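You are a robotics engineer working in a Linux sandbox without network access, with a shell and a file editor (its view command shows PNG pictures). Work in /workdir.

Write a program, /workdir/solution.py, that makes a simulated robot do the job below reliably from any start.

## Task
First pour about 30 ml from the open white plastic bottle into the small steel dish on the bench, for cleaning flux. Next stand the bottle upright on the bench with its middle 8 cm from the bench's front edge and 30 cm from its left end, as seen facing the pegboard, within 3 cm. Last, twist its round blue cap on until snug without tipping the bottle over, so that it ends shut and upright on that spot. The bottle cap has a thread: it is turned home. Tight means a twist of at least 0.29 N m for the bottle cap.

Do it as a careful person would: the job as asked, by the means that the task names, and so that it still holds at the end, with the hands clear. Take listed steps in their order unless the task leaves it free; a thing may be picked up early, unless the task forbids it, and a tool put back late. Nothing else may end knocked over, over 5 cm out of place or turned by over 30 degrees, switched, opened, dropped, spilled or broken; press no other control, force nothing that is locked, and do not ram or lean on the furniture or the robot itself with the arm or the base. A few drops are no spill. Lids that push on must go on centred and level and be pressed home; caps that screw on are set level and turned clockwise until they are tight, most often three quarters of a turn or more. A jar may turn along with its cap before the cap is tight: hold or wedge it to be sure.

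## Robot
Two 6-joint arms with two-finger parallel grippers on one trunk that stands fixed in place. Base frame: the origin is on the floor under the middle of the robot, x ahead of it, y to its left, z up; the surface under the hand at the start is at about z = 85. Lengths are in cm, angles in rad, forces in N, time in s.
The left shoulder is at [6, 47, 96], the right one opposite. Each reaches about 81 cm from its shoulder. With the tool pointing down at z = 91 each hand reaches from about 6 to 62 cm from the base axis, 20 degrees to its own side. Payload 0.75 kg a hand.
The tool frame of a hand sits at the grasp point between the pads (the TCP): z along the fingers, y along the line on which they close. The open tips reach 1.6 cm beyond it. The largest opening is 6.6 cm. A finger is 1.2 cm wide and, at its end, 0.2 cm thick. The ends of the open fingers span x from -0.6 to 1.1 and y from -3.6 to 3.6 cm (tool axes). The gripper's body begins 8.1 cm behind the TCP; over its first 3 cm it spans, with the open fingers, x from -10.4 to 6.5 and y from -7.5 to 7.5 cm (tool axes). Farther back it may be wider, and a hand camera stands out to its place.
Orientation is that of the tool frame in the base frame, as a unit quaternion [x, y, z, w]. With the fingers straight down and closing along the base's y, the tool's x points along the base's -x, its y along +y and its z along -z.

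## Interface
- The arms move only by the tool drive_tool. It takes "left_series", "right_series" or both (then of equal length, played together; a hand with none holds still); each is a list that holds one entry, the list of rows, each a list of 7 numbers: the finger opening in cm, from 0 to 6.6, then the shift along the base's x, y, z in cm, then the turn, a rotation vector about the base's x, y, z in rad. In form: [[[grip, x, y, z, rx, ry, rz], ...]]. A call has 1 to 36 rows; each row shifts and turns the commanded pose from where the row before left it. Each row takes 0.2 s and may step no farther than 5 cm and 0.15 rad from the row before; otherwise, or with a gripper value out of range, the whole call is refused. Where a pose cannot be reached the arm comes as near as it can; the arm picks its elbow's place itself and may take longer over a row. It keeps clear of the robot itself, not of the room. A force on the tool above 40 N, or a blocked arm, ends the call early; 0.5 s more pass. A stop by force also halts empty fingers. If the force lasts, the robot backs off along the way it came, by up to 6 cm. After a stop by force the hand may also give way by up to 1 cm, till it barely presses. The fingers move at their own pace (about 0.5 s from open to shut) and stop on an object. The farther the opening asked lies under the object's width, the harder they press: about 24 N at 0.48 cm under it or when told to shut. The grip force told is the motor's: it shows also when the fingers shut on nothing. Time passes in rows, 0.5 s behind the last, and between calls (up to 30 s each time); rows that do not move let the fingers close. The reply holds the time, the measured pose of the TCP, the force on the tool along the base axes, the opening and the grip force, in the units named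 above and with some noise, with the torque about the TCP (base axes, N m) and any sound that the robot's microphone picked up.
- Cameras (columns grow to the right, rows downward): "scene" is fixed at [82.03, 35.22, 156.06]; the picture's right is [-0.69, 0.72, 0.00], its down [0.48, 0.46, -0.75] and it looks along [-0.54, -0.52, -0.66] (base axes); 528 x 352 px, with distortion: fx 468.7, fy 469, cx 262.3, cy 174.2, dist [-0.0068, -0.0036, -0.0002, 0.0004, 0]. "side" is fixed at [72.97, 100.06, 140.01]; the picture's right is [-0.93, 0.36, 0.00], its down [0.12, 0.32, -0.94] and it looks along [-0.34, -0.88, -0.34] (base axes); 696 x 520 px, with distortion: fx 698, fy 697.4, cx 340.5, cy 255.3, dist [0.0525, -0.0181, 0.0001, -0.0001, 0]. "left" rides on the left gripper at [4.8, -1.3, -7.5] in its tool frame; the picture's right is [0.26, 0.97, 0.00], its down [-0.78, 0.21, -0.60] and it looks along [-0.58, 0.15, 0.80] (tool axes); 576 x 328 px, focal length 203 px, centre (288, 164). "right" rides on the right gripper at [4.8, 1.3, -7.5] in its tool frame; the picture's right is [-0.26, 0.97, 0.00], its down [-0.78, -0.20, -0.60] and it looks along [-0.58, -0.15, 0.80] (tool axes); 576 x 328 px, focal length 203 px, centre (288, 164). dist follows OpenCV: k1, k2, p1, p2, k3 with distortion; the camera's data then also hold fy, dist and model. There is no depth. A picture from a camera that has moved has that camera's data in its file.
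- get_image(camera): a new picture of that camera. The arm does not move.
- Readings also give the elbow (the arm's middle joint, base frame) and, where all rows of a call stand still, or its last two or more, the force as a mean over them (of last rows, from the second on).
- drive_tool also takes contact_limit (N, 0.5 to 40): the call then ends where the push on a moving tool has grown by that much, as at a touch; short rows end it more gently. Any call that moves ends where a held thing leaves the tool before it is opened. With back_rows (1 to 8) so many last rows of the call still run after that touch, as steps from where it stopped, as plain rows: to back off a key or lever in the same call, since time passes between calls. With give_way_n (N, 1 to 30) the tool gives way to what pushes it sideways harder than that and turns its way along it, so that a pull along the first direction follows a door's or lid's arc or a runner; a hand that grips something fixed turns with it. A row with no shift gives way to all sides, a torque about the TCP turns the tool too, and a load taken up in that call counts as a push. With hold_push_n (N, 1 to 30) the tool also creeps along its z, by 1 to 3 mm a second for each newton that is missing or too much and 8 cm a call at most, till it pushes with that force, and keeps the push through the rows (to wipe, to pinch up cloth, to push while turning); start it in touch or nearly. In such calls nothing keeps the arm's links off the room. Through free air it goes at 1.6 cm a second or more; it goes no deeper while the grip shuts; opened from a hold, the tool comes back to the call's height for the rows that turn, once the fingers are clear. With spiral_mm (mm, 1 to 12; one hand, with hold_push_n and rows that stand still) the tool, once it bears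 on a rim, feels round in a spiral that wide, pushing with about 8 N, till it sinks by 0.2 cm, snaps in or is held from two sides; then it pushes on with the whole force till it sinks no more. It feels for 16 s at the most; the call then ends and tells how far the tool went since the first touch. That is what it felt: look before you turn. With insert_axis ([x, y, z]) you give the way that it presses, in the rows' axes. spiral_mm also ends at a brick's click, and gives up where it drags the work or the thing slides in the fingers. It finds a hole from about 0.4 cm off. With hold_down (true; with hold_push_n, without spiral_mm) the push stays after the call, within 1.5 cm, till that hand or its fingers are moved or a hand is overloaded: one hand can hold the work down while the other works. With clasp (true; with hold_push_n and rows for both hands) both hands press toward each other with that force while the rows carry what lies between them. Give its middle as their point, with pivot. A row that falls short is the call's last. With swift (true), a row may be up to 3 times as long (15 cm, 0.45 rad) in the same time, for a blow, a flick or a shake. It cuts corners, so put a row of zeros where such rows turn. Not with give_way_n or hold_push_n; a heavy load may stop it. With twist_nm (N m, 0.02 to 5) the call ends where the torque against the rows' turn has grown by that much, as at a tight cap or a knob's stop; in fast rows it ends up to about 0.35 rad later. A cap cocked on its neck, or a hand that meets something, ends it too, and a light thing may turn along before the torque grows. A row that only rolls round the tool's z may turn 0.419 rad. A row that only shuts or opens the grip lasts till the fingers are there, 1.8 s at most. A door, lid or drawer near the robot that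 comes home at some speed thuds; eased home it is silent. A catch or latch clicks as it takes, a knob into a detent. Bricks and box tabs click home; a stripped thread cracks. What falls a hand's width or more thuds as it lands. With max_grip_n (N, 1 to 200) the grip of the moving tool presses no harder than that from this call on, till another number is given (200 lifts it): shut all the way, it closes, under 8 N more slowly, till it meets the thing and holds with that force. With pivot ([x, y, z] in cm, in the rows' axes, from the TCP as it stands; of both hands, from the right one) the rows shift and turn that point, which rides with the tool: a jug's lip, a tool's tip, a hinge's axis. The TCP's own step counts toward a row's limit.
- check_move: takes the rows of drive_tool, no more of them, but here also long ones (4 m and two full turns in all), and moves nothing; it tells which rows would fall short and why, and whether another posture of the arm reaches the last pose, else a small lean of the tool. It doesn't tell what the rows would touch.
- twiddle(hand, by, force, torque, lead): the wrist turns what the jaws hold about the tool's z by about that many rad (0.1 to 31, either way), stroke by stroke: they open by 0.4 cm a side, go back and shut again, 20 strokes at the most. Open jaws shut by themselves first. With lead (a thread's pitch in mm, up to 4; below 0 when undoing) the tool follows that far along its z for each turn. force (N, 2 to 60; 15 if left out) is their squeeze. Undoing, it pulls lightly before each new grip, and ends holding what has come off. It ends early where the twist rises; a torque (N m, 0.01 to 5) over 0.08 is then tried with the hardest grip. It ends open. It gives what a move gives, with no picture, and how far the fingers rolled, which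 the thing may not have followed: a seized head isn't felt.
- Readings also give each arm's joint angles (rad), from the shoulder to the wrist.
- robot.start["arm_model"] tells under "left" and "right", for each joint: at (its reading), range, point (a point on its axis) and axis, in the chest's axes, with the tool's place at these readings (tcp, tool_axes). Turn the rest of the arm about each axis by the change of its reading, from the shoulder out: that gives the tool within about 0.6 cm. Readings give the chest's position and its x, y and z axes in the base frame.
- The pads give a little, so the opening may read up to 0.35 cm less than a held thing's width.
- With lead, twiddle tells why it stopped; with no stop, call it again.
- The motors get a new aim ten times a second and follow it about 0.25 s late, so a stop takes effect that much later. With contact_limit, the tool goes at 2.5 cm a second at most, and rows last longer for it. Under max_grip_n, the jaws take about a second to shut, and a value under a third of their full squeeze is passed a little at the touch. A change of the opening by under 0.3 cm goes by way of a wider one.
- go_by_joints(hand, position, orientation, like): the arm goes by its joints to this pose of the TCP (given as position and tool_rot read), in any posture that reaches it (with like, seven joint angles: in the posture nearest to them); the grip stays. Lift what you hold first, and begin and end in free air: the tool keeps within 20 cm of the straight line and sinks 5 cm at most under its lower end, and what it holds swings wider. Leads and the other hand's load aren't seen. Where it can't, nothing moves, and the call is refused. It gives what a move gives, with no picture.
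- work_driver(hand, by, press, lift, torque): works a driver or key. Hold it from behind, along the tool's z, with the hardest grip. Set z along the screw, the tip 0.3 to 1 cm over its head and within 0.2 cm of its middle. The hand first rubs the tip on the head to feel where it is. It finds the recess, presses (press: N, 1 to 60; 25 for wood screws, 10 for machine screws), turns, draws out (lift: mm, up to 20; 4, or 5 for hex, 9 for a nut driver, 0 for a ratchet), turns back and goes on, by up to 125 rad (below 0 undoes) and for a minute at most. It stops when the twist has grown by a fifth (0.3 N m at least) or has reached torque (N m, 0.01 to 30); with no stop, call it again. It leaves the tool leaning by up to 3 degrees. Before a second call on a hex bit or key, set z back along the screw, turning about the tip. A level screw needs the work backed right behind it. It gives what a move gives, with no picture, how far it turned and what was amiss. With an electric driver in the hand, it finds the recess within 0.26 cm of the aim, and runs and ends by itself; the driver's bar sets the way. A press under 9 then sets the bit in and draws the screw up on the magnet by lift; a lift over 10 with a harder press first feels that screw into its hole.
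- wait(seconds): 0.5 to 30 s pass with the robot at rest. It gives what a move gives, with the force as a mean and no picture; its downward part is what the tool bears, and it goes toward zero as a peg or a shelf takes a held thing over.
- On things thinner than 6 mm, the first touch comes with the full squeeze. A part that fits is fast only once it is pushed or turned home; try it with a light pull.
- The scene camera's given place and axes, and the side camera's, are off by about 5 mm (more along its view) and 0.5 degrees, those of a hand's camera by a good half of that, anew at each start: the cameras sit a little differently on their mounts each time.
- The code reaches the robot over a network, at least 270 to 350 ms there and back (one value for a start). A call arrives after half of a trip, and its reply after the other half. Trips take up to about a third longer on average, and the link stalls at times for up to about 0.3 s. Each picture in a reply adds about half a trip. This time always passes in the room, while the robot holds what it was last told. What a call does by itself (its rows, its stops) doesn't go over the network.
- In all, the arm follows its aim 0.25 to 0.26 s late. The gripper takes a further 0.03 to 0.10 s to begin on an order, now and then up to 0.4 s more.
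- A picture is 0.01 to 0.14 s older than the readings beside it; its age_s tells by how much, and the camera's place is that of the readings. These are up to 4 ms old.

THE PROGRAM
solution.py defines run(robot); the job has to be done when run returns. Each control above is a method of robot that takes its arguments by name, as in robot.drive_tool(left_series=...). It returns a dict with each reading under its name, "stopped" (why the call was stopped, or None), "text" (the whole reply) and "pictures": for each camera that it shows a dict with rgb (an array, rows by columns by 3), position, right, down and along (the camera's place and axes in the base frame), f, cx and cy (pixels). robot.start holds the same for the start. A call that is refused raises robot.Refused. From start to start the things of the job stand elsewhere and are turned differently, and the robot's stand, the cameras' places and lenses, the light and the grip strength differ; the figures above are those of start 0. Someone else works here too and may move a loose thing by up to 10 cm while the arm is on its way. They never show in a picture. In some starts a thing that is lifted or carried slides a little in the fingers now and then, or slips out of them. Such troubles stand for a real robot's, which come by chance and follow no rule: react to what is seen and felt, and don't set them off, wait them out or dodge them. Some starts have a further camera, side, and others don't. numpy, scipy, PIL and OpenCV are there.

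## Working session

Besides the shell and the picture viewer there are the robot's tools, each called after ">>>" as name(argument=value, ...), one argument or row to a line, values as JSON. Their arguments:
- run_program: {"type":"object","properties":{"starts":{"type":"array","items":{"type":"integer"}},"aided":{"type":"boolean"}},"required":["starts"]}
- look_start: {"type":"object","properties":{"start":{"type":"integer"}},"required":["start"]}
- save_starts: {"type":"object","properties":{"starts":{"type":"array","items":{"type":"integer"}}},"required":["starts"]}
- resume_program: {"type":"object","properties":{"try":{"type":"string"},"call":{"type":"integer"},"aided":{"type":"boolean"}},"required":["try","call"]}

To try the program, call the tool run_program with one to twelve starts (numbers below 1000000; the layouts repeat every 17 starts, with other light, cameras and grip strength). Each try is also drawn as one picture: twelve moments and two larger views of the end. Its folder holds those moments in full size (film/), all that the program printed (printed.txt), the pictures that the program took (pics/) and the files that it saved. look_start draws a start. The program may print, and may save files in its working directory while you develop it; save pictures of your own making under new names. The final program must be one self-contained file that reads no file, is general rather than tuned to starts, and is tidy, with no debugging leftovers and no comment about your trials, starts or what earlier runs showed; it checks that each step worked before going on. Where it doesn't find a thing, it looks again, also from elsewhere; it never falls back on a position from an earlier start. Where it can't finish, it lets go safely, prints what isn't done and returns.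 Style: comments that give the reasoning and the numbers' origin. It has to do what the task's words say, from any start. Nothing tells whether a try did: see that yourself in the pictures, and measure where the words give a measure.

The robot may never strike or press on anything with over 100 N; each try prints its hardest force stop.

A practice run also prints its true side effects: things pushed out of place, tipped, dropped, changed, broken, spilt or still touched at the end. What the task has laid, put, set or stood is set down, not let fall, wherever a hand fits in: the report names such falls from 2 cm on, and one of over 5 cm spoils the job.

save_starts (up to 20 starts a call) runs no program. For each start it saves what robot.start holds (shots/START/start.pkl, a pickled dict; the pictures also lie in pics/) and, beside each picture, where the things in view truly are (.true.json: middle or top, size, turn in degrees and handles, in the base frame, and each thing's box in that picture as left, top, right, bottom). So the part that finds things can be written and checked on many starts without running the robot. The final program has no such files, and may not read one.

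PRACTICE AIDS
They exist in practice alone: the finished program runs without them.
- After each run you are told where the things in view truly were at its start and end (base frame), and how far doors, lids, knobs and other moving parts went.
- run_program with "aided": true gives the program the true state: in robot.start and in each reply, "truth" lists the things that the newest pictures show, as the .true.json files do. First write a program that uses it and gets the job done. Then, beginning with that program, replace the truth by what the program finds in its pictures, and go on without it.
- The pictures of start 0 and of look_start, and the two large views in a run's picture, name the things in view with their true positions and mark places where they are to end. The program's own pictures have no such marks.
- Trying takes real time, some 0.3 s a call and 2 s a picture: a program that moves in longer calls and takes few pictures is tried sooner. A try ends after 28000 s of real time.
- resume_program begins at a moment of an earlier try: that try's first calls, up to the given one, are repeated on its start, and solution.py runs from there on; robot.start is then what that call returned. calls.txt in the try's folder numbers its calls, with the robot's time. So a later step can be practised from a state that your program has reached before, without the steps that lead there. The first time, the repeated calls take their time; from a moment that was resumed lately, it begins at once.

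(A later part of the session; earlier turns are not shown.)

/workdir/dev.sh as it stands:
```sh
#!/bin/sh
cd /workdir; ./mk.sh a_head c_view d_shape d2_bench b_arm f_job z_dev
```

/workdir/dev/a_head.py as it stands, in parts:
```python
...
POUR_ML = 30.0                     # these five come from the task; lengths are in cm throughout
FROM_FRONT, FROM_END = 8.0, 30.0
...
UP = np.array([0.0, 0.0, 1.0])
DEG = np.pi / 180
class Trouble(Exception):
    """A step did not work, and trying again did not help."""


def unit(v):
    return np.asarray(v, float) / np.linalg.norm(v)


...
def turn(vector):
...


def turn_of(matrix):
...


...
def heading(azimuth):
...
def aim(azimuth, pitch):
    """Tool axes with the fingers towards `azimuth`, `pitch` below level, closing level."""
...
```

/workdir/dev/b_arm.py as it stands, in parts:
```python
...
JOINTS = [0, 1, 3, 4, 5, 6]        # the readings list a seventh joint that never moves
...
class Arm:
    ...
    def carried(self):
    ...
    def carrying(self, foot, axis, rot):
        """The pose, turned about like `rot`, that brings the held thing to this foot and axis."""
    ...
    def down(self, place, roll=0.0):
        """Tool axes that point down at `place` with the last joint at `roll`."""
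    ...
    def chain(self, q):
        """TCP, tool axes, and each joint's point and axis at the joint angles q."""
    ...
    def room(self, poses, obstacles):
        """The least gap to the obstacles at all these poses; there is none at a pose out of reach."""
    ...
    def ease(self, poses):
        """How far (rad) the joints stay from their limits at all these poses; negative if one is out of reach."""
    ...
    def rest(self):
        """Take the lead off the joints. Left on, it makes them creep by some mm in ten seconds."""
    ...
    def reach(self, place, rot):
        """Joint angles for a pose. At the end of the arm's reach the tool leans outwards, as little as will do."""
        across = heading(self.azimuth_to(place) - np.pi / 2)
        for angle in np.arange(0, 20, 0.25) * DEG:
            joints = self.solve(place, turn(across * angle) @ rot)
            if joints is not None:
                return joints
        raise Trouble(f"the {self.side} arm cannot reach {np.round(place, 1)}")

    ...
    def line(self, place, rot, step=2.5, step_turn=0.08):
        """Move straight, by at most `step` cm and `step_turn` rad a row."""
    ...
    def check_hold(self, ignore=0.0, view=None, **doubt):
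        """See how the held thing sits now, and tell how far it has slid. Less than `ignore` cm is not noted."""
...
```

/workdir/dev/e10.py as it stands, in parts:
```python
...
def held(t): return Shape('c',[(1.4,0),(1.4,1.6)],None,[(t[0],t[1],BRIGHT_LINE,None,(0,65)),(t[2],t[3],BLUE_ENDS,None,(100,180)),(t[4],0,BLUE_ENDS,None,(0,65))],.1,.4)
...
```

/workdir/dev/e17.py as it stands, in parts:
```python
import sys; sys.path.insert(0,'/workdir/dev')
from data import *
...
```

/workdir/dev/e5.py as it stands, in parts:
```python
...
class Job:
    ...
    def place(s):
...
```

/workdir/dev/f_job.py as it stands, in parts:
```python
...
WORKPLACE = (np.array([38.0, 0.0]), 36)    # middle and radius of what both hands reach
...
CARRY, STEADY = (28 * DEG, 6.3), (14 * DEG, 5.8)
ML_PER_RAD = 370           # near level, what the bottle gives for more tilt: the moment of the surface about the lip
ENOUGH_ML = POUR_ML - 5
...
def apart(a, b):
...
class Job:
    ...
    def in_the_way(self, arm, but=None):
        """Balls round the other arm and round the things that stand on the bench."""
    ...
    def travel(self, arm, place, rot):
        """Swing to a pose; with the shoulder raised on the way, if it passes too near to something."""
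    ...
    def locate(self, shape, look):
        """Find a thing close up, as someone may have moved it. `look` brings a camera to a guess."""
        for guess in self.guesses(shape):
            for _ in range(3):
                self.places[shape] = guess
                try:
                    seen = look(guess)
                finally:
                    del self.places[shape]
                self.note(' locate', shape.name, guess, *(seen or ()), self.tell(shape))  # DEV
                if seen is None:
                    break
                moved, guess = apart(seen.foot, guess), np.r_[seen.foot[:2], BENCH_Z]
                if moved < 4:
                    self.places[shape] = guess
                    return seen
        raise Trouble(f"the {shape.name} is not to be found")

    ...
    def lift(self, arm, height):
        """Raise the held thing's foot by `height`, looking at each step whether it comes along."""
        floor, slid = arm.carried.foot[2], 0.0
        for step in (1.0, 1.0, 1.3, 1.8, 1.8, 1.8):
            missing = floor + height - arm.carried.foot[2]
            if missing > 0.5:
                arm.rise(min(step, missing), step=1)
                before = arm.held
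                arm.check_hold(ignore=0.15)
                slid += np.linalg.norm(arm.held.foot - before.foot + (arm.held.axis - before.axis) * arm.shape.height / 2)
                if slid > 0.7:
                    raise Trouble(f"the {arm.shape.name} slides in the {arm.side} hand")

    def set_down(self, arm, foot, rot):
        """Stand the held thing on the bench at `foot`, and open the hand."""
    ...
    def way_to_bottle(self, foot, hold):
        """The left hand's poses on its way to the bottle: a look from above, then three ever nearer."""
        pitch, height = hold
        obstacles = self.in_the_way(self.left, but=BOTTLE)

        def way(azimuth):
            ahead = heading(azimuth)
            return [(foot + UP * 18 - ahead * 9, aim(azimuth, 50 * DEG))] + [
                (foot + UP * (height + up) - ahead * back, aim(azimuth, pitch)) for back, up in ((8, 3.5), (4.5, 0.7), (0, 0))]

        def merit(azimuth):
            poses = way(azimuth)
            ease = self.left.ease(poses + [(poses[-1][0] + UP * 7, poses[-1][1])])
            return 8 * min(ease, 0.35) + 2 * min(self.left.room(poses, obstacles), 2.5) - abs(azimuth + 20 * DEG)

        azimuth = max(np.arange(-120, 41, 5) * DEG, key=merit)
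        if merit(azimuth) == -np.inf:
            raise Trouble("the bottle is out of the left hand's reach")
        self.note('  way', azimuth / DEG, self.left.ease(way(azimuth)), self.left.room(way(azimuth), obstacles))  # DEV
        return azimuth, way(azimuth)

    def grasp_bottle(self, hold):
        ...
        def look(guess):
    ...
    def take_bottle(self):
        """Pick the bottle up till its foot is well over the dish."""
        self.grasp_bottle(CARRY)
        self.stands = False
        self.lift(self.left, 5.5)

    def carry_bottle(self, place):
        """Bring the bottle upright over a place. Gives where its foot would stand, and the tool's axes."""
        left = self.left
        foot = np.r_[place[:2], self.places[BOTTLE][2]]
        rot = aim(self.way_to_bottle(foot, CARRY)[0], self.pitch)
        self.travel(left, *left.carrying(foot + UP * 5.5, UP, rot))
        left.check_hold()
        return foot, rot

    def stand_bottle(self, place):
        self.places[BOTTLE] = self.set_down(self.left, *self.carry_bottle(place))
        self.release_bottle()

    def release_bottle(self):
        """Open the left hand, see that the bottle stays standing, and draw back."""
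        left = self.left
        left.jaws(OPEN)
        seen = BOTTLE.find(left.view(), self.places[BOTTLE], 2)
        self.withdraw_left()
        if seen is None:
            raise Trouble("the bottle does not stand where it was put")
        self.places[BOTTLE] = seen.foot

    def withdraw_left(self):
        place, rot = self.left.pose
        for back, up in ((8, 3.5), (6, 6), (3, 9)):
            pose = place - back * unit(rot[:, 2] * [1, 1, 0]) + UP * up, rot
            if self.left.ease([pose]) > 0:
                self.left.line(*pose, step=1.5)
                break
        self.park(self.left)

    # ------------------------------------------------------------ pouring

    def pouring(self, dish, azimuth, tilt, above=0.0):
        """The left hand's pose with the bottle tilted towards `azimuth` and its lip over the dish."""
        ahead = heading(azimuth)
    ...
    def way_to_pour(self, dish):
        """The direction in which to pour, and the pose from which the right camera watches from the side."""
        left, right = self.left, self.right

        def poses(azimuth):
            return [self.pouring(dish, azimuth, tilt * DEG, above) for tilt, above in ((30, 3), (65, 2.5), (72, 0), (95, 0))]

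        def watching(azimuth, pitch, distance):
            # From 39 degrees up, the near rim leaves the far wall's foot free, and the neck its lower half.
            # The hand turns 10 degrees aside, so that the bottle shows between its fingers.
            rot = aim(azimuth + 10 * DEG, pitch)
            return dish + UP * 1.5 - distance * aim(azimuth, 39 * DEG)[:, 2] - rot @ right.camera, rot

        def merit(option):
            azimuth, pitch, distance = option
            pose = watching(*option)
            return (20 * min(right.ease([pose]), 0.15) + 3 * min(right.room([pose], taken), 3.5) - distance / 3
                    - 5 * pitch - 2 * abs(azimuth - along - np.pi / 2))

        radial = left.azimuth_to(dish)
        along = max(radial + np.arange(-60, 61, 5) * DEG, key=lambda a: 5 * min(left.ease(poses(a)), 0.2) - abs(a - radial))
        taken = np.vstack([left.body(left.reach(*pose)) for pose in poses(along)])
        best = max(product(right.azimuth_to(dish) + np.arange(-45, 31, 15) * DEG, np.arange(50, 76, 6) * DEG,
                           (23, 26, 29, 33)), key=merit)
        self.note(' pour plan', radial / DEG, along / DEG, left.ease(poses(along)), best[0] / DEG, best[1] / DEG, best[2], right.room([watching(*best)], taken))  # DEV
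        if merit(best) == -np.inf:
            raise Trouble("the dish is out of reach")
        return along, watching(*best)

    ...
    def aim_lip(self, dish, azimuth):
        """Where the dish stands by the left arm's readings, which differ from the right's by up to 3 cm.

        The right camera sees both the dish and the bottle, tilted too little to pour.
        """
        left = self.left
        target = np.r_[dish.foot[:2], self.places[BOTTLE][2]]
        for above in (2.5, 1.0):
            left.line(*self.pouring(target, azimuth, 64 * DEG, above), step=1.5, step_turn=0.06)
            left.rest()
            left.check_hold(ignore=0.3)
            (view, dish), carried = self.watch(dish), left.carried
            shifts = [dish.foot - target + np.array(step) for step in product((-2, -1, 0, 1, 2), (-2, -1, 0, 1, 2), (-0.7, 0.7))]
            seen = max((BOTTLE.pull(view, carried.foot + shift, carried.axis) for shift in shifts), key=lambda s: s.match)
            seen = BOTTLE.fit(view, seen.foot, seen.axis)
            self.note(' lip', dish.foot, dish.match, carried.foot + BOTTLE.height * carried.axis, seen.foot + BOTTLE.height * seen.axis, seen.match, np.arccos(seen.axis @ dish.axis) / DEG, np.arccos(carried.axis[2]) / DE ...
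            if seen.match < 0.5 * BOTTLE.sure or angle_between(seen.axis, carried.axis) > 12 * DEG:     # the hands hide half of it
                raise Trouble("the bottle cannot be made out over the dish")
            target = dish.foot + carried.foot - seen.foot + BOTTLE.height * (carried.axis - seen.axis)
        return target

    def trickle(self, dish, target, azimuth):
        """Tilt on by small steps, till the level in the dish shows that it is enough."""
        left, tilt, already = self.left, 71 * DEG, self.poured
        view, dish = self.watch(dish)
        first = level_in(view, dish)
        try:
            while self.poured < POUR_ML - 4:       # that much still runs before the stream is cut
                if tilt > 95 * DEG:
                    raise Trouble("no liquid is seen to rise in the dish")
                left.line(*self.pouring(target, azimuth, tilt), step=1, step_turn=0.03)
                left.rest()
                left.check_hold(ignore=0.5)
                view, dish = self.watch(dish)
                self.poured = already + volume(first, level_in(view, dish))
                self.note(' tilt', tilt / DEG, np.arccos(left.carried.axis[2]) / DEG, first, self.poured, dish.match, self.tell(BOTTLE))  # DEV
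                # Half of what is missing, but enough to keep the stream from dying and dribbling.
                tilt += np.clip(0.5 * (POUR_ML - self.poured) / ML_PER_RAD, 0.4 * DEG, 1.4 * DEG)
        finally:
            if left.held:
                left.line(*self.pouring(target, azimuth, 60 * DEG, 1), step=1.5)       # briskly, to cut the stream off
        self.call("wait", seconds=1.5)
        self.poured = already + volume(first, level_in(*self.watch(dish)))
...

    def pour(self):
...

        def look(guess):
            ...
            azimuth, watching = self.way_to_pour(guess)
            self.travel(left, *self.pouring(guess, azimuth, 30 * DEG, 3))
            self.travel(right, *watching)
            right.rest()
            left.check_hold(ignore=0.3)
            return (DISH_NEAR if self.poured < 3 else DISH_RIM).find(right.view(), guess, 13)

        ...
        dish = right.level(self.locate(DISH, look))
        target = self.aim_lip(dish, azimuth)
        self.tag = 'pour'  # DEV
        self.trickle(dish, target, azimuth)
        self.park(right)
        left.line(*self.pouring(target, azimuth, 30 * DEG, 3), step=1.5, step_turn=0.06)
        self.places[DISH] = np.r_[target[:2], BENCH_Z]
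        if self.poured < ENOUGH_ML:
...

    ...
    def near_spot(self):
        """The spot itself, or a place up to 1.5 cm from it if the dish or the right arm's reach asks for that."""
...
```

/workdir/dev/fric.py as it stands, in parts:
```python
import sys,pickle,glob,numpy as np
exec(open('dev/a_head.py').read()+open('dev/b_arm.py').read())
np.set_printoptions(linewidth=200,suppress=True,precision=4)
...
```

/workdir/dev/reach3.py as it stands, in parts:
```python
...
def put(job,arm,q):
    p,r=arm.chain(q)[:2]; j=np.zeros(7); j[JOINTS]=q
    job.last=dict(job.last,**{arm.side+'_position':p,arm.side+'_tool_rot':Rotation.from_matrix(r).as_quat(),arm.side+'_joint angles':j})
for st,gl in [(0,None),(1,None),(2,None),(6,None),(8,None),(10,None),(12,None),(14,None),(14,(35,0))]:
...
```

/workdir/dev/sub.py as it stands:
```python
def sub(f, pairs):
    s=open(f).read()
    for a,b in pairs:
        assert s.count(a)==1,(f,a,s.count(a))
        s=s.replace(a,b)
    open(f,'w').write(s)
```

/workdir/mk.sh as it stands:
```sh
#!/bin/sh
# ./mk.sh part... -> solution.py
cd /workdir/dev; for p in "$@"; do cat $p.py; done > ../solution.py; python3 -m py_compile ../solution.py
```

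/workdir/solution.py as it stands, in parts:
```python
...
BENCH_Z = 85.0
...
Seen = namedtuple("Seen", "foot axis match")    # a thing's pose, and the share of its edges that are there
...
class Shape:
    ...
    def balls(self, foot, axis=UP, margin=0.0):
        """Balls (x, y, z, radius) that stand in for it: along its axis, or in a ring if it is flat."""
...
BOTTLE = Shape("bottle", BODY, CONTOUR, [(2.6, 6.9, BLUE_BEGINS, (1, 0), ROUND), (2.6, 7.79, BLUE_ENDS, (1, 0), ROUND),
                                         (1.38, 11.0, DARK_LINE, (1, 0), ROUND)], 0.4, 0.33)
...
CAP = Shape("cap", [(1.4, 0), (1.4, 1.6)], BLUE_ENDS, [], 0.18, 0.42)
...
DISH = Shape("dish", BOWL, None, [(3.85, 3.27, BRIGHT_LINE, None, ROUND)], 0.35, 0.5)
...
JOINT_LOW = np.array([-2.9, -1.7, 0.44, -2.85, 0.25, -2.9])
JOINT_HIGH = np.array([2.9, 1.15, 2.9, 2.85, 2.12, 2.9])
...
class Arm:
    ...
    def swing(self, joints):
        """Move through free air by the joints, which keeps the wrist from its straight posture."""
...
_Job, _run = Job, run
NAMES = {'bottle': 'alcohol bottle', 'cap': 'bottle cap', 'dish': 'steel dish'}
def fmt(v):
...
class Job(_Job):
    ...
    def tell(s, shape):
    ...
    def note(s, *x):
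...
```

```bash
cd /workdir && cp -r dev dev_024 && python3 - <<'E'
import sys; sys.path.insert(0,'dev')
from sub import sub
sub('dev/a_head.py',[('''    """A step did not work, and trying again did not help."""
''','''    """A step did not work, and trying again did not help."""


class OutOfReach(Trouble):
    """An arm cannot get to where it is needed."""
''')])
sub('dev/b_arm.py',[('''        raise Trouble(f"the {self.side} arm cannot reach''','''        raise OutOfReach(f"the {self.side} arm cannot reach''')])
sub('dev/f_job.py',[
('''ML_PER_RAD = 370 ''','''CARRIED_AT = 4.5           # the bottle's foot over the bench: just enough to clear the dish (3.3 cm)
BESIDE = 8.6               # from the dish's axis to that of a bottle which hangs 2 cm clear of its rim
ML_PER_RAD = 370 '''),
('''                    seen = look(guess)
                finally:''','''                    seen = look(guess)
                except OutOfReach:
                    seen = None
                finally:'''),
('''        raise Trouble(f"the {shape.name} is not to be found")''','''        raise Trouble(f"the {shape.name} is not to be found within reach")'''),
('''            raise Trouble("the bottle is out of the left hand's reach")''','''            raise OutOfReach("the bottle is out of the left hand's reach")'''),
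('''            raise Trouble("the dish is out of reach")''','''            raise OutOfReach("the dish is out of reach")'''),
('''        for step in (1.0, 1.0, 1.3, 1.8, 1.8, 1.8):''','''        for step in (1.0, 1.0, 1.3, 1.5, 1.5):'''),
('''        """Pick the bottle up till its foot is well over the dish."""
        self.grasp_bottle(CARRY)
        self.stands = False
        self.lift(self.left, 5.5)

    def carry_bottle(self, place):
        """Bring the bottle upright over a place. Gives where its foot would stand, and the tool's axes."""
        left = self.left
        foot = np.r_[place[:2], self.places[BOTTLE][2]]
        rot = aim(self.way_to_bottle(foot, CARRY)[0], self.pitch)
        self.travel(left, *left.carrying(foot + UP * 5.5, UP, rot))
        left.check_hold()
        return foot, rot
''','''        self.grasp_bottle(CARRY)
        self.stands = False
        self.lift(self.left, CARRIED_AT)

    def hanging(self, place, azimuth):
        """The left hand's pose with the bottle upright over a place."""
        return self.left.carrying(np.r_[place[:2], self.places[BOTTLE][2] + CARRIED_AT], UP, aim(azimuth, self.pitch))

    def way_to_carry(self, goal, azimuth):
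        """Poses at most 4 cm apart, on a way that has bare bench under it as far as can be."""
        left = self.left
        start, first = left.carried.foot, np.arctan2(-left.pose[1][0, 1], left.pose[1][1, 1])
        dish = self.places.get(DISH, WORKPLACE[0])
        ring = [np.r_[dish[:2], 0] + (BESIDE + 1) * heading(k * np.pi / 6) for k in range(12)]

        def along(route, spacing):
            return np.vstack([np.linspace(a[:2], b[:2], int(apart(a, b) / spacing) + 2)[1:] for a, b in zip(route, route[1:])])

        def cost(route):
            x, y = along(route, 0.5).T
            unsafe = np.hypot(x - dish[0], y - dish[1]) < BESIDE - 1
            if self.spot is not None:
                unsafe |= (x < self.spot[0] - FROM_FRONT + 2) | (y > self.spot[1] + FROM_END - 2)
            return len(x) + 5 * unsafe.sum()

        obstacles = self.in_the_way(left, but=DISH)
        for route in sorted(([start, *via, goal] for count in range(3) for via in product(ring, repeat=count)), key=cost):
            places = along(route, 4)
            poses = [self.hanging(*pair) for pair in zip(places, np.linspace(first, azimuth, len(places) + 1)[1:])]
            if left.room(poses, obstacles) > 1:
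                self.note('  carry', *[p[:2] for p in route], cost(route), len(along(route, 0.5)), left.ease(poses))  # DEV
                return poses
        raise OutOfReach("there is no way to carry the bottle")

    def carry_bottle(self, place, azimuth=None):
        """Bring the bottle over a place. Gives where its foot would stand, and the tool's axes.

        It is open, so it stays low and upright: if it slips, it lands on its foot. The hold is felt
        after each short stretch, before the fingers can drag it over by its neck.
        """
        foot = np.r_[place[:2], self.places[BOTTLE][2]]
        if azimuth is None:
            azimuth = self.way_to_bottle(foot, CARRY)[0]
        for pose in self.way_to_carry(foot, azimuth):
            self.left.line(*pose, step=1.6)
        self.left.check_hold()
        return foot, aim(azimuth, self.pitch)
'''),
('''            return [self.pouring(dish, azimuth, tilt * DEG, above) for tilt, above in ((30, 3), (65, 2.5), (72, 0), (95, 0))]
''','''            return [self.hanging(dish - BESIDE * heading(azimuth), azimuth)] + [
                self.pouring(dish, azimuth, tilt * DEG, above) for tilt, above in ((65, 2.5), (72, 0), (95, 0))]
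'''),
('''            self.travel(left, *self.pouring(guess, azimuth, 30 * DEG, 3))
            self.travel(right, *watching)
            right.rest()
            left.check_hold(ignore=0.3)
''','''            self.carry_bottle(guess - BESIDE * heading(azimuth), azimuth)
            self.travel(right, *watching)
            right.rest()
'''),
('''        left.line(*self.pouring(target, azimuth, 30 * DEG, 3), step=1.5, step_turn=0.06)
''','''        left.line(*self.hanging(target - BESIDE * heading(azimuth), azimuth), step=1.5, step_turn=0.06)
'''),
('''            while self.poured < POUR_ML - 4:       # that much still runs before the stream is cut''',
 '''            while self.poured < POUR_ML - 6:       # that much still runs before the stream is cut'''),
])
E
./dev.sh; cat > dev/carry_t.py <<'E'
import sys; sys.path.insert(0,'/workdir'); sys.path.insert(0,'/workdir/dev')
import numpy as np, solution as S, data, time
from solution import *
from scipy.spatial.transform import Rotation
class R: pass
def put(job,arm,q):
    p,r=arm.chain(q)[:2]; j=np.zeros(7); j[JOINTS]=q
    job.last=dict(job.last,**{arm.side+'_position':p,arm.side+'_tool_rot':Rotation.from_matrix(r).as_quat(),arm.side+'_joint angles':j})
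def interp(a,b,n=12):
    sp=turn_of(b[1]@a[1].T); return [(a[0]+(b[0]-a[0])*t,turn(sp*t)@a[1]) for t in np.linspace(0,1,n)]
for st in range(17):
    d,T=data.start(st); r=R(); r.start=d; job=S._Job(r); job.note=lambda *a: print('   ',*[S.fmt(v) for v in a]) if a[0].strip() in('carry','pour plan') else None
    cap=np.r_[T['bottle cap']['centre'][:2],85]; goal=cap+[0,10,0]; job.spot=goal
    b=np.r_[T['alcohol bottle']['centre'][:2],85]; dish=np.r_[T['steel dish']['centre'][:2],85]
    job.places={DISH:dish,CAP:cap,BOTTLE:b}
    print(st,'bottle',b[:2],'dish',dish[:2],'front',goal[0]-8,'end',goal[1]+30)
    pl=np.array([23,-30,111.]); put(job,job.right,job.right.reach(pl,job.right.down(pl)))
    az,way=job.way_to_bottle(b,CARRY); L=job.left; put(job,L,L.reach(*way[-1]))
    p,ro=L.pose; L.shape,L.width=BOTTLE,5.0; L.held=Seen((b-p)@ro,UP@ro,.5)
    put(job,L,L.reach(p+UP*4.5,ro))
    t=time.time()
    try:
        az,_=job.way_to_pour(dish); w=job.way_to_carry(dish-BESIDE*heading(az),az); put(job,L,L.reach(*w[-1]))
        ps=interp(w[-1],job.pouring(dish,az,64*DEG,2.5))+interp(job.pouring(dish,az,60*DEG,1),w[-1])
        low=[]
        for p,ro in ps:
            f,a=p+ro@L.held.foot,ro@L.held.axis; low.append(f[2]-2.3*np.hypot(a[0],a[1])-85)
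        print('    tilt ease %.2f lowest %.1f'%(L.ease(ps),min(low)))
        near=job.near_spot(); job.way_to_carry(near,job.way_to_bottle(near,CARRY)[0])
    except Trouble as e: print('    TROUBLE',e)
E
python3 dev/carry_t.py
```

```text
0 bottle [48.3 -4. ] dish [37.6 10.8] front 27.0 end 20.0
     pour plan -48.87 -63.87 0.21 31.35 50.0 26 5.01
      carry [48.3, -4.01] [28.0, 10.8] [29.29, 6.0] [33.81, 18.52] 343 88 0.0
    tilt ease 0.14 lowest 3.4
      carry [33.81, 18.52] [32.8, 19.11] [28.0, 10.8] [35.0, -10.0] 147 67 0.04
1 bottle [41.1  3. ] dish [42.1 20.4] front 27.0 end 25.0
     pour plan -36.39 -26.39 0.19 76.82 50.0 23 3.31
      carry [41.11, 3.0] [32.5, 20.4] [34.4, 24.22] 63 48 0.19
    tilt ease 0.04 lowest 3.4
      carry [34.4, 24.21] [35.0, -5.0] 69 59 0.27
2 bottle [28.4  8.2] dish [40.8 14.9] front 22.0 end 25.0
     pour plan -42.69 -27.69 0.23 60.66 50.0 26 4.46
      carry [28.41, 8.21] [33.18, 18.9] 24 24 0.29
    tilt ease 0.15 lowest 3.4
      carry [33.2, 18.91] [30.0, -5.0] 49 49 0.36
3 bottle [37.6  8.4] dish [28.8 20.5] front 22.0 end 25.0
     pour plan -49.29 -79.29 0.24 26.34 50.0 26 3.89
      carry [37.59, 8.41] [33.6, 12.19] [27.2, 28.95] 207 47 0.07
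    tilt ease 0.24 lowest 3.4
      carry [27.22, 28.95] [38.4, 20.5] [37.11, 15.7] [30.0, -5.0] 198 83 0.04
4 bottle [42.1 -8.4] dish [42.6 13.4] front 22.0 end 25.0
     pour plan -42.56 -52.56 0.14 43.77 50.0 26 5.05
      carry [42.1, -8.4] [42.6, 23.0] [42.6, 23.0] [37.37, 20.23] 226 76 0.0
    tilt ease 0.01 lowest 3.4
      carry [37.38, 20.23] [34.29, 18.2] [37.8, 21.71] [30.0, -5.0] 134 74 0.02
5 bottle [43.5 -7.2] dish [42.9 14.8] front 22.0 end 25.0
     pour plan -41.1 -31.1 0.17 74.15 50.0 23 3.55
      carry [43.5, -7.19] [34.59, 10.0] [35.54, 19.24] 58 58 0.17
    tilt ease 0.01 lowest 3.4
      carry [35.53, 19.26] [30.0, -5.0] 50 50 0.25
6 bottle [43.1 -7.4] dish [27.5  5.8] front 22.0 end 25.0
     pour plan -62.41 -52.41 0.18 52.85 50.0 23 3.56
      carry [43.09, -7.4] [35.81, 10.6] [27.5, 15.4] [22.25, 12.62] 91 71 0.14
    tilt ease 0.03 lowest 3.4
      carry [22.25, 12.62] [32.3, 14.11] [37.1, 5.8] [30.0, -5.0] 102 67 0.11
7 bottle [31.   5.3] dish [41.8 14. ] front 22.0 end 25.0
     pour plan -42.68 -32.68 0.17 74.59 50.0 23 3.42
      carry [30.99, 5.29] [34.56, 18.64] 28 28 0.17
    tilt ease 0.01 lowest 3.4
      carry [34.55, 18.63] [30.0, -5.0] 49 49 0.25
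8 bottle [31.2  5.2] dish [31.4 14.9] front 22.0 end 20.0
     pour plan -51.67 -66.67 0.21 22.69 50.0 26 4.42
      carry [31.2, 5.21] [39.71, 10.1] [41.0, 14.9] [27.99, 22.8] 191 61 0.01
    tilt ease 0.21 lowest 3.4
      carry [27.99, 22.8] [41.0, 14.9] [41.0, 14.9] [30.0, -10.0] 212 87 0.01
9 bottle [48.5  5.9] dish [32.5  6.5] front 27.0 end 20.0
     pour plan -56.79 -71.79 0.2 18.66 50.0 26 4.65
      carry [48.51, 5.91] [32.5, 16.1] [29.81, 14.67] 45 45 0.01
    tilt ease 0.14 lowest 3.4
      carry [29.81, 14.66] [32.5, 16.1] [32.5, -3.1] [35.0, -10.0] 211 61 0.0
10 bottle [44.8 -1. ] dish [33.4  5.9] front 22.0 end 25.0
     pour plan -56.32 -46.32 0.15 47.61 50.0 26 4.79
      carry [44.79, -1.0] [38.2, 14.21] [33.4, 15.5] [27.46, 12.12] 58 58 0.16
    tilt ease 0.01 lowest 3.4
      carry [27.45, 12.12] [25.09, 10.7] [25.09, 1.1] [30.0, -5.0] 42 42 0.31
11 bottle [41.5  4.6] dish [29.9 18. ] front 22.0 end 25.0
     pour plan -50.51 -75.51 0.23 24.81 50.0 26 4.28
      carry [41.5, 4.6] [39.5, 18.0] [38.21, 22.8] [27.75, 26.33] 171 61 0.03
    tilt ease 0.23 lowest 3.4
      carry [27.74, 26.32] [39.5, 18.0] [30.0, -5.0] 194 79 0.03
12 bottle [42.9 -9.6] dish [31.8  4.2] front 22.0 end 25.0
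     pour plan -58.9 -68.9 0.13 18.24 50.0 26 4.3
      carry [42.9, -9.61] [27.0, -4.11] [22.2, 4.2] [28.7, 12.22] 170 75 0.02
    tilt ease 0.01 lowest 3.4
      carry [28.69, 12.23] [27.0, 12.51] [22.2, 4.2] [30.0, -5.0] 159 49 0.05
13 bottle [41.3 13.8] dish [29.  16.1] front 22.0 end 30.0
     pour plan -53.32 -33.32 0.2 69.97 50.0 23 3.34
      carry [41.3, 13.79] [37.31, 20.9] [29.0, 25.7] [21.81, 20.82] 85 55 0.2
    tilt ease 0.20 lowest 3.4
      carry [21.81, 20.81] [24.2, 7.79] [30.0, 0.0] 167 47 0.32
14 bottle [40.4  8.2] dish [37.6 23.3] front 22.0 end 30.0
     pour plan -36.89 -56.89 0.22 35.8 50.0 26 4.5
      carry [40.42, 8.2] [29.29, 18.5] [28.0, 23.3] [32.9, 30.5] 94 59 0.02
    tilt ease 0.22 lowest 3.4
      carry [32.9, 30.5] [28.0, 23.3] [30.0, 0.0] 95 65 0.02
15 bottle [32.3  2.8] dish [30.5 18.2] front 22.0 end 25.0
     pour plan -49.64 -24.64 0.24 69.42 50.0 26 4.86
      carry [32.29, 2.8] [25.7, 9.89] [22.68, 21.78] 140 45 0.24
    tilt ease 0.24 lowest 3.4
      carry [22.68, 21.79] [30.0, -5.0] 146 56 0.37
16 bottle [41.8  9.1] dish [29.5 22.1] front 22.0 end 30.0
     pour plan -46.64 -76.64 0.23 41.21 50.0 26 4.39
      carry [41.78, 9.1] [39.1, 22.1] [37.81, 26.9] [27.51, 30.47] 139 59 0.05
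    tilt ease 0.23 lowest 3.4
      carry [27.52, 30.47] [37.81, 26.9] [39.1, 22.1] [30.0, 0.0] 155 80 0.01
```

```bash
cd /workdir && python3 - <<'E'
import sys,re; sys.path.insert(0,'dev')
from sub import sub
s=open('dev/f_job.py').read()
a=s.index('    def hanging(self'); b=s.index('    def stand_bottle(self')
s=s[:a]+'''    def hanging(self, place, azimuth):
        """The left hand's pose with the bottle upright over a place."""
        return self.left.carrying(np.r_[place[:2], self.places[BOTTLE][2] + CARRIED_AT], UP, aim(azimuth, self.pitch))

    def way_to_carry(self, start, goal):
        """Places at most 4 cm apart, on a way that leads round the dish and stays over the bench as far as can be."""
        dish = np.r_[self.places.get(DISH, goal)[:2], 0]
        ring = [dish + (BESIDE + 1) * heading(k * np.pi / 6) for k in range(12)]

        def along(route, spacing):
            return np.vstack([np.linspace(a[:2], b[:2], int(apart(a, b) / spacing) + 2)[1:] for a, b in zip(route, route[1:])])

        def cost(route):
            x, y = along(route, 0.5).T
            unsafe = np.hypot(x - dish[0], y - dish[1]) < BESIDE - 1
            if self.spot is not None:
                unsafe |= (x < self.spot[0] - FROM_FRONT + 2) | (y > self.spot[1] + FROM_END - 2)
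            return len(x) + 5 * unsafe.sum()

        return along(min(([start, *via, goal] for count in range(3) for via in product(ring, repeat=count)), key=cost), 4)

    def carry_bottle(self, goal):
        """Bring the bottle over a place.

        It is open, so it stays low and upright: if it slips, it lands on its foot. The hold is felt
        after each short stretch, before the fingers can drag it over by its neck.
        """
        left = self.left
        closing = left.pose[1][:, 1]
        azimuth, wished = np.arctan2(-closing[0], closing[1]), self.way_to_bottle(np.r_[goal[:2], BENCH_Z], CARRY)[0]
        for place in self.way_to_carry(left.carried.foot, goal):
            azimuth = max(azimuth + np.arange(-15, 16, 3) * DEG,
                          key=lambda a: 6 * min(left.ease([self.hanging(place, a)]), 0.3) - abs(a - wished))
            left.line(*self.hanging(place, azimuth), step=1.6)
            self.note('  carry', place, azimuth / DEG, wished / DEG, left.ease([self.hanging(place, azimuth)]), left.carried.foot, self.tell(BOTTLE))  # DEV
        left.check_hold()

'''+s[b:]
open('dev/f_job.py','w').write(s)
sub('dev/f_job.py',[
('''        self.places[BOTTLE] = self.set_down(self.left, *self.carry_bottle(place))
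''','''        self.carry_bottle(place)
        self.places[BOTTLE] = self.set_down(self.left, np.r_[place[:2], self.places[BOTTLE][2]], self.left.pose[1])
'''),
('''            return [self.hanging(dish - BESIDE * heading(azimuth), azimuth)] + [
                self.pouring(dish, azimuth, tilt * DEG, above) for tilt, above in ((65, 2.5), (72, 0), (95, 0))]
''','''            return [self.pouring(dish, azimuth, tilt * DEG, above) for tilt, above in ((30, 2), (65, 2.5), (72, 0), (95, 0))]
'''),
('''            self.carry_bottle(guess - BESIDE * heading(azimuth), azimuth)
''','''            self.carry_bottle(guess - BESIDE * heading(azimuth))
'''),
('''        target = self.aim_lip(dish, azimuth)
''','''        upright = left.here
        target = self.aim_lip(dish, azimuth)
'''),
('''        left.line(*self.hanging(target - BESIDE * heading(azimuth), azimuth), step=1.5, step_turn=0.06)
''','''        left.line(*self.pouring(target, azimuth, 30 * DEG, 2), step=1.5, step_turn=0.06)
        left.swing(upright)
'''),
('''        for above in (2.5, 1.0):
''','''        left.swing(left.reach(*self.pouring(target, azimuth, 30 * DEG, 2)))
        for above in (2.5, 1.0):
'''),
])
E
./dev.sh; cat > dev/carry_t.py <<'E'
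import sys; sys.path.insert(0,'/workdir'); sys.path.insert(0,'/workdir/dev')
import numpy as np, solution as S, data, time
from solution import *
from scipy.spatial.transform import Rotation
class R: pass
def put(job,arm,q):
    p,r=arm.chain(q)[:2]; j=np.zeros(7); j[JOINTS]=q
    job.last=dict(job.last,**{arm.side+'_position':p,arm.side+'_tool_rot':Rotation.from_matrix(r).as_quat(),arm.side+'_joint angles':j})
rng=np.random.default_rng(int(sys.argv[1]) if len(sys.argv)>1 else 0); noise=float(sys.argv[2]) if len(sys.argv)>2 else 0
for st in range(17):
    d,T=data.start(st); r=R(); r.start=d; job=S._Job(r); job.note=lambda *a: None; job.tell=lambda s:''
    cap=np.r_[T['bottle cap']['centre'][:2],85]; goal=cap+[0,10,0]; job.spot=goal
    b=np.r_[T['alcohol bottle']['centre'][:2]+noise*rng.uniform(-1,1,2),85]; dish=np.r_[T['steel dish']['centre'][:2]+noise*rng.uniform(-1,1,2),85]
    job.places={DISH:dish,CAP:cap,BOTTLE:b}
    pl=np.array([23,-30,111.]); put(job,job.right,job.right.reach(pl,job.right.down(pl)))
    L=job.left; trace=[]
    def follow(path):
        for q in path[1:]:
            p,ro=L.chain(q)[:2]; f,a=p+ro@L.held.foot,ro@L.held.axis
            trace.append((*f[:2],f[2]-2.3*np.hypot(a[0],a[1])-85,np.degrees(np.arccos(min(1,a[2]))),min((q-JOINT_LOW).min(),(JOINT_HIGH-q).min()),np.degrees(np.arctan2(-ro[0,1],ro[1,1]))))
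        put(job,L,path[-1])
    L.follow=follow; L.check_hold=lambda **k:0
    def rep(name):
        t=np.array(trace); trace.clear()
        off=(t[:,0]<goal[0]-7)|(t[:,1]>goal[1]+29)
        return '%s n%d z%.1f-%.1f tilt%.0f ease%.2f az%.0f dish%.1f off%d%%'%(name,len(t),t[:,2].min(),t[:,2].max(),t[:,3].max(),t[:,4].min(),t[-1,5],np.hypot(*(t[:,:2]-dish[:2]).T).min(),100*off.mean())
    try:
        az0,way=job.way_to_bottle(b,CARRY); put(job,L,L.reach(*way[-1]))
        p,ro=L.pose; L.shape,L.width=BOTTLE,5.0; L.held=Seen((b-p)@ro,UP@ro,.5)
        put(job,L,L.reach(p+UP*4.5,ro))
        az,_=job.way_to_pour(dish); job.carry_bottle(dish-BESIDE*heading(az)); o=[rep('to')]
        up=L.here; L.swing(L.reach(*job.pouring(dish,az,30*DEG,2))); o.append(rep('sw')); L.swing(up); trace.clear()
        near=job.near_spot(); job.carry_bottle(near); o.append(rep('back'))
        ro=L.pose[1]; pz=L.carrying(near,UP,ro)
        print(st,'g%.0f'%(az0/DEG),' | '.join(o),'down ease %.2f room %.1f'%(L.ease([pz]),L.room([pz],DISH.balls(dish))))
    except Trouble as e: print(st,'    TROUBLE',e)
E
python3 dev/carry_t.py
```

```text
0 g-20 to n39 z4.5-4.5 tilt0 ease0.42 az-14 dish8.1 off0% | sw n33 z1.3-4.9 tilt34 ease0.33 az-49 dish7.8 off51% | back n32 z4.5-4.5 tilt0 ease0.44 az-20 dish8.3 off0% down ease 0.38 room 11.6
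1 g-20 to n27 z4.5-4.5 tilt0 ease0.44 az1 dish8.5 off7% | sw n36 z1.0-4.9 tilt36 ease0.31 az-36 dish7.8 off100% | back n36 z4.5-4.5 tilt0 ease0.39 az-20 dish8.5 off5% down ease 0.53 room 17.2
2 g-20 to n16 z4.5-4.5 tilt0 ease0.49 az-11 dish8.2 off0% | sw n31 z1.5-4.9 tilt34 ease0.33 az-43 dish7.8 off29% | back n28 z4.5-4.5 tilt0 ease0.45 az-20 dish8.4 off0% down ease 0.56 room 14.8
3 g-20 to n36 z4.5-4.5 tilt0 ease0.41 az10 dish3.8 off27% | sw n51 z0.1-4.9 tilt44 ease0.35 az-49 dish7.8 off100% | back n38 z4.5-4.5 tilt0 ease0.34 az-20 dish4.1 off7% down ease 0.56 room 14.9
4 g-20 to n32 z4.5-4.5 tilt0 ease0.43 az-14 dish8.4 off0% | sw n28 z1.9-4.9 tilt33 ease0.34 az-43 dish7.8 off0% | back n28 z4.5-4.5 tilt0 ease0.42 az-20 dish8.4 off0% down ease 0.55 room 14.7
5 g-20 to n36 z4.5-4.5 tilt0 ease0.45 az-11 dish8.4 off0% | sw n30 z1.7-4.9 tilt33 ease0.34 az-41 dish7.8 off23% | back n28 z4.5-4.5 tilt0 ease0.39 az-20 dish7.7 off0% down ease 0.56 room 15.9
6 g-20 to n37 z4.5-4.5 tilt0 ease0.46 az-20 dish7.9 off0% | sw n38 z0.8-4.9 tilt36 ease0.32 az-62 dish7.8 off47% | back n37 z4.5-4.5 tilt0 ease0.46 az-20 dish7.9 off0% down ease 0.56 room 3.7
7 g-20 to n16 z4.5-4.5 tilt0 ease0.52 az-11 dish7.8 off0% | sw n31 z1.6-4.9 tilt33 ease0.33 az-43 dish7.8 off0% | back n28 z4.5-4.5 tilt0 ease0.43 az-20 dish8.4 off0% down ease 0.56 room 14.7
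8 g-20 to n24 z4.5-4.5 tilt0 ease0.44 az-5 dish5.1 off12% | sw n43 z0.4-4.9 tilt39 ease0.31 az-52 dish7.8 off100% | back n37 z4.5-4.5 tilt0 ease0.42 az-20 dish5.1 off8% down ease 0.41 room 14.7
9 g-15 to n28 z4.5-4.5 tilt0 ease0.32 az-21 dish7.7 off3% | sw n33 z1.3-4.9 tilt34 ease0.33 az-57 dish7.8 off72% | back n38 z4.5-4.5 tilt0 ease0.34 az-21 dish7.7 off0% down ease 0.38 room 7.0
10 g-5 to n33 z4.5-4.5 tilt0 ease0.36 az-20 dish7.7 off0% | sw n33 z1.3-4.9 tilt34 ease0.34 az-56 dish7.8 off0% | back n24 z4.5-4.5 tilt0 ease0.61 az-20 dish8.3 off0% down ease 0.56 room 4.3
11 g-20 to n37 z4.5-4.5 tilt0 ease0.42 az4 dish5.9 off16% | sw n48 z0.2-4.9 tilt42 ease0.32 az-51 dish7.8 off100% | back n33 z4.5-4.5 tilt0 ease0.40 az-20 dish5.2 off3% down ease 0.56 room 12.8
12 g-25 to n37 z4.5-4.5 tilt0 ease0.41 az-19 dish7.8 off0% | sw n34 z1.1-4.9 tilt35 ease0.34 az-59 dish7.8 off0% | back n21 z4.5-4.5 tilt0 ease0.62 az-19 dish7.9 off14% down ease 0.55 room 2.4
13 g20 to n29 z4.5-4.5 tilt0 ease0.36 az-1 dish8.3 off0% | sw n47 z0.2-4.9 tilt41 ease0.32 az-53 dish7.8 off61% | back n41 z4.5-4.5 tilt0 ease0.30 az-19 dish7.5 off0% down ease 0.64 room 7.0
14 g-20 to n30 z4.5-4.5 tilt0 ease0.40 az10 dish8.5 off0% | sw n43 z0.4-4.9 tilt39 ease0.32 az-37 dish7.8 off65% | back n32 z4.5-4.5 tilt0 ease0.31 az-20 dish8.5 off0% down ease 0.62 room 15.7
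15 g-20 to n29 z4.5-4.5 tilt0 ease0.42 az4 dish5.2 off6% | sw n47 z0.2-4.9 tilt42 ease0.32 az-50 dish7.8 off100% | back n33 z4.5-4.5 tilt0 ease0.39 az-20 dish5.2 off3% down ease 0.56 room 13.0
16 g-15 to n38 z4.5-4.5 tilt0 ease0.41 az15 dish5.6 off0% | sw n52 z0.2-4.9 tilt44 ease0.35 az-47 dish7.8 off75% | back n34 z4.5-4.5 tilt0 ease0.35 az-21 dish5.4 off0% down ease 0.61 room 11.8
```

```bash
cd /workdir && python3 - <<'E'
import sys,re; sys.path.insert(0,'dev')
from sub import sub
sub('dev/f_job.py',[
('''        upright = left.here
''','''        upright = left.pose
'''),
('''        left.swing(upright)
''','''        left.line(*upright, step=1.5, step_turn=0.06)
'''),
('''        left.swing(left.reach(*self.pouring(target, azimuth, 30 * DEG, 2)))
''','''        left.line(*self.pouring(target, azimuth, 30 * DEG, 2), step=1.5, step_turn=0.06)
'''),
])
sub('dev/carry_t.py',[("up=L.here; L.swing(L.reach(*job.pouring(dish,az,30*DEG,2))); o.append(rep('sw')); L.swing(up); trace.clear()",
 "up=L.pose; L.line(*job.pouring(dish,az,30*DEG,2),step=1.5,step_turn=.06); L.line(*job.pouring(dish,az,64*DEG,2.5),step=1.5,step_turn=.06); o.append(rep('sw')+' dq%.2f'%max(jumps)); L.line(*job.pouring(dish,az,30*DEG,2));L.line(*up); trace.clear(); jumps.clear()"),
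 ("        put(job,L,path[-1])\n","        put(job,L,path[-1]); jumps.append(abs(np.diff(path,axis=0)).max())\n"),("trace=[]","trace=[]; jumps=[]")])
E
./dev.sh; python3 dev/carry_t.py | cut -d'|' -f2; python3 dev/carry_t.py 1 4; python3 dev/carry_t.py 2 7
```

```text
 sw n35 z4.4-5.7 tilt64 ease0.16 az-49 dish7.8 off20% dq0.23 
 sw n36 z4.4-5.7 tilt64 ease0.17 az-36 dish7.8 off100% dq0.22 
 sw n34 z4.4-5.7 tilt64 ease0.13 az-43 dish7.8 off0% dq0.25 
 sw n44 z4.4-5.7 tilt64 ease0.31 az-49 dish7.8 off100% dq0.16 
 sw n33 z4.4-5.7 tilt64 ease0.11 az-43 dish7.8 off0% dq0.27 
 sw n34 z4.4-5.7 tilt64 ease0.12 az-41 dish7.8 off0% dq0.25 
 sw n38 z4.4-5.7 tilt64 ease0.19 az-62 dish7.8 off23% dq0.20 
 sw n34 z4.4-5.7 tilt64 ease0.14 az-43 dish7.8 off0% dq0.25 
 sw n40 z4.4-5.7 tilt64 ease0.22 az-52 dish7.8 off100% dq0.18 
 sw n36 z4.4-5.7 tilt64 ease0.16 az-57 dish7.8 off77% dq0.22 
 sw n36 z4.4-5.7 tilt64 ease0.17 az-56 dish7.8 off0% dq0.22 
 sw n42 z4.4-5.7 tilt64 ease0.27 az-51 dish7.8 off100% dq0.17 
 sw n37 z4.4-5.7 tilt64 ease0.19 az-59 dish7.8 off0% dq0.20 
 sw n42 z4.4-5.7 tilt64 ease0.25 az-53 dish7.8 off21% dq0.17 
 sw n40 z4.4-5.7 tilt64 ease0.23 az-37 dish7.8 off25% dq0.18 
 sw n42 z4.4-5.7 tilt64 ease0.26 az-50 dish7.8 off100% dq0.17 
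 sw n45 z4.4-5.7 tilt64 ease0.32 az-47 dish7.8 off22% dq0.16 
0 g-15 to n36 z4.5-4.5 tilt0 ease0.44 az-9 dish5.3 off5% | sw n37 z4.4-5.7 tilt64 ease0.18 az-49 dish7.8 off100% dq0.21 | back n36 z4.5-4.5 tilt0 ease0.44 az-21 dish5.3 off2% down ease 0.38 room 13.9
1 g-20 to n29 z4.5-4.5 tilt0 ease0.47 az1 dish7.6 off6% | sw n36 z4.4-5.7 tilt64 ease0.16 az-35 dish7.8 off100% dq0.22 | back n33 z4.5-4.5 tilt0 ease0.35 az-20 dish7.6 off3% down ease 0.53 room 18.0
2 g-20 to n20 z4.5-4.5 tilt0 ease0.49 az-11 dish8.3 off0% | sw n34 z4.4-5.7 tilt64 ease0.12 az-41 dish7.8 off0% dq0.25 | back n28 z4.5-4.5 tilt0 ease0.39 az-20 dish7.6 off0% down ease 0.56 room 16.2
3 g-15 to n31 z4.5-4.5 tilt0 ease0.40 az9 dish4.0 off29% | sw n45 z4.4-5.7 tilt64 ease0.32 az-52 dish7.8 off100% dq0.16 | back n38 z4.5-4.5 tilt0 ease0.33 az-21 dish3.5 off15% down ease 0.56 room 14.4
4 g-20 to n32 z4.5-4.5 tilt0 ease0.44 az-14 dish8.3 off0% | sw n35 z4.4-5.7 tilt64 ease0.14 az-46 dish7.8 off0% dq0.23 | back n27 z4.5-4.5 tilt0 ease0.49 az-20 dish8.7 off0% down ease 0.55 room 11.9
5 g-25 to n39 z4.5-4.5 tilt0 ease0.39 az-1 dish8.5 off0% | sw n36 z4.4-5.7 tilt64 ease0.16 az-38 dish7.8 off30% dq0.22 | back n33 z4.5-4.5 tilt0 ease0.43 az-19 dish7.8 off0% down ease 0.55 room 18.9
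6 g-20 to n33 z4.5-4.5 tilt0 ease0.42 az-20 dish7.9 off0% | sw n38 z4.4-5.7 tilt64 ease0.20 az-63 dish7.8 off18% dq0.20 | back n35 z4.5-4.5 tilt0 ease0.43 az1 dish7.4 off0% down ease 0.37 room 2.3
7 g-20 to n12 z4.5-4.5 tilt0 ease0.38 az-20 dish8.6 off0% | sw n32 z4.4-5.7 tilt64 ease0.09 az-45 dish7.8 off0% dq0.29 | back n28 z4.5-4.5 tilt0 ease0.40 az-20 dish8.3 off0% down ease 0.56 room 12.6
8 g-20 to n25 z4.5-4.5 tilt0 ease0.40 az1 dish7.1 off28% | sw n40 z4.4-5.7 tilt64 ease0.24 az-48 dish7.8 off100% dq0.18 | back n41 z4.5-4.5 tilt0 ease0.37 az-20 dish7.1 off17% down ease 0.41 room 18.0
9 g-15 to n18 z4.5-4.5 tilt0 ease0.33 az-21 dish7.8 off5% | sw n37 z4.4-5.7 tilt64 ease0.18 az-59 dish7.8 off78% dq0.20 | back n34 z4.5-4.5 tilt0 ease0.38 az-21 dish7.8 off0% down ease 0.38 room 4.7
10     TROUBLE the left arm cannot reach [27.6  6.6 96.1]
11 g-20 to n42 z4.5-4.5 tilt0 ease0.38 az10 dish5.3 off7% | sw n44 z4.4-5.7 tilt64 ease0.29 az-48 dish7.8 off100% dq0.16 | back n38 z4.5-4.5 tilt0 ease0.37 az-20 dish5.3 off7% down ease 0.56 room 14.6
12 g-20 to n36 z4.5-4.5 tilt0 ease0.50 az-20 dish8.3 off0% | sw n36 z4.4-5.7 tilt64 ease0.16 az-56 dish7.8 off0% dq0.22 | back n22 z4.5-4.5 tilt0 ease0.59 az-20 dish8.3 off0% down ease 0.56 room 4.8
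13 g-15 to n18 z4.5-4.5 tilt0 ease0.43 az-9 dish7.8 off11% | sw n41 z4.4-5.7 tilt64 ease0.24 az-59 dish7.8 off100% dq0.18 | back n35 z4.5-4.5 tilt0 ease0.32 az-21 dish7.8 off2% down ease 0.60 room 4.6
14 g-15 to n29 z4.5-4.5 tilt0 ease0.42 az9 dish7.6 off0% | sw n38 z4.4-5.7 tilt64 ease0.21 az-35 dish7.8 off21% dq0.20 | back n34 z4.5-4.5 tilt0 ease0.38 az-21 dish7.6 off0% down ease 0.60 room 17.1
15 g-20 to n36 z4.5-4.5 tilt0 ease0.44 az10 dish7.1 off8% | sw n43 z4.4-5.7 tilt64 ease0.27 az-47 dish7.8 off100% dq0.17 | back n38 z4.5-4.5 tilt0 ease0.31 az-20 dish7.1 off15% down ease 0.56 room 14.8
16 g-15 to n42 z4.5-4.5 tilt0 ease0.37 az15 dish3.7 off4% | sw n46 z4.4-5.7 tilt64 ease0.27 az-48 dish7.8 off100% dq0.15 | back n34 z4.5-4.5 tilt0 ease0.31 az-21 dish3.8 off20% down ease 0.61 room 12.7
0     TROUBLE the left arm cannot reach [44.4 11.9 96.1]
1 g-20 to n31 z4.5-4.5 tilt0 ease0.42 az-11 dish8.2 off0% | sw n35 z4.4-5.7 tilt64 ease0.16 az-46 dish7.8 off0% dq0.23 | back n28 z4.5-4.5 tilt0 ease0.41 az-20 dish8.3 off0% down ease 0.53 room 10.3
2 g-20 to n9 z4.5-4.5 tilt0 ease0.49 az-20 dish8.6 off0% | sw n29 z4.4-5.7 tilt64 ease0.44 az-11 dish7.8 off0% dq0.13 | back n20 z4.5-4.5 tilt0 ease0.50 az-20 dish8.6 off0% down ease 0.56 room 11.8
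3 g-20 to n33 z4.5-4.5 tilt0 ease0.35 az10 dish3.3 off21% | sw n44 z4.4-5.7 tilt64 ease0.27 az-49 dish7.8 off100% dq0.16 | back n38 z4.5-4.5 tilt0 ease0.29 az-20 dish4.1 off15% down ease 0.56 room 16.5
4     TROUBLE the left arm cannot reach [40.8 16.1 96.1]
5 g-20 to n36 z4.5-4.5 tilt0 ease0.34 az-11 dish7.7 off0% | sw n32 z4.4-5.7 tilt64 ease0.06 az-34 dish7.8 off28% dq0.31 | back n36 z4.5-4.5 tilt0 ease0.33 az-20 dish7.7 off0% down ease 0.56 room 22.3
6 g-20 to n33 z4.5-4.5 tilt0 ease0.46 az-20 dish7.9 off3% | sw n38 z4.4-5.7 tilt64 ease0.19 az-61 dish7.8 off71% dq0.20 | back n37 z4.5-4.5 tilt0 ease0.44 az-20 dish7.9 off0% down ease 0.56 room 5.0
7 g-20 to n29 z4.5-4.5 tilt0 ease0.45 az4 dish8.4 off6% | sw n39 z4.4-5.7 tilt64 ease0.21 az-41 dish7.8 off100% dq0.19 | back n37 z4.5-4.5 tilt0 ease0.38 az-20 dish8.4 off5% down ease 0.56 room 16.6
8 g-80 to n25 z4.5-4.5 tilt0 ease0.29 az-74 dish3.9 off8% | sw n32 z4.4-5.7 tilt64 ease0.08 az-51 dish7.8 off100% dq0.29 | back n36 z4.5-4.5 tilt0 ease0.29 az-95 dish8.2 off2% down ease 0.32 room 7.1
9 g-75 to n15 z4.5-4.5 tilt0 ease0.31 az-69 dish7.9 off0% | sw n32 z4.4-5.7 tilt64 ease0.31 az-93 dish7.8 off0% dq0.13 | back n30 z4.5-4.5 tilt0 ease0.31 az-90 dish7.7 off0% down ease 0.30 room 2.2
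10 g5 to n34 z4.5-4.5 tilt0 ease0.36 az-19 dish8.4 off0% | sw n29 z4.4-5.7 tilt64 ease0.56 az-12 dish7.8 off0% dq0.11 | back n12 z4.5-4.5 tilt0 ease0.62 az-19 dish8.4 off0% down ease 0.55 room 6.5
11 g-20 to n38 z4.5-4.5 tilt0 ease0.35 az-11 dish7.8 off0% | sw n38 z4.4-5.7 tilt64 ease0.21 az-54 dish7.8 off7% dq0.20 | back n45 z4.5-4.5 tilt0 ease0.32 az-20 dish7.6 off0% down ease 0.56 room 9.4
12     TROUBLE the left arm cannot reach [35.4 10.3 96.1]
13 g-5 to n33 z4.5-4.5 tilt0 ease0.40 az16 dish5.7 off6% | sw n46 z4.4-5.7 tilt64 ease0.29 az-49 dish7.8 off100% dq0.15 | back n34 z4.5-4.5 tilt0 ease0.33 az-20 dish3.7 off17% down ease 0.62 room 12.3
14 g-15 to n33 z4.5-4.5 tilt0 ease0.44 az6 dish7.7 off0% | sw n40 z4.4-5.7 tilt64 ease0.23 az-43 dish7.8 off0% dq0.18 | back n29 z4.5-4.5 tilt0 ease0.34 az-21 dish7.9 off0% down ease 0.60 room 11.8
15 g-20 to n24 z4.5-4.5 tilt0 ease0.45 az-11 dish8.1 off12% | sw n38 z4.4-5.7 tilt64 ease0.20 az-53 dish7.8 off0% dq0.20 | back n48 z4.5-4.5 tilt0 ease0.31 az-20 dish7.6 off0% down ease 0.56 room 9.0
16 g-5 to n28 z4.5-4.5 tilt0 ease0.31 az4 dish6.1 off21% | sw n44 z4.4-5.7 tilt64 ease0.24 az-55 dish7.8 off100% dq0.16 | back n44 z4.5-4.5 tilt0 ease0.29 az-20 dish6.1 off11% down ease 0.62 room 11.2
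```

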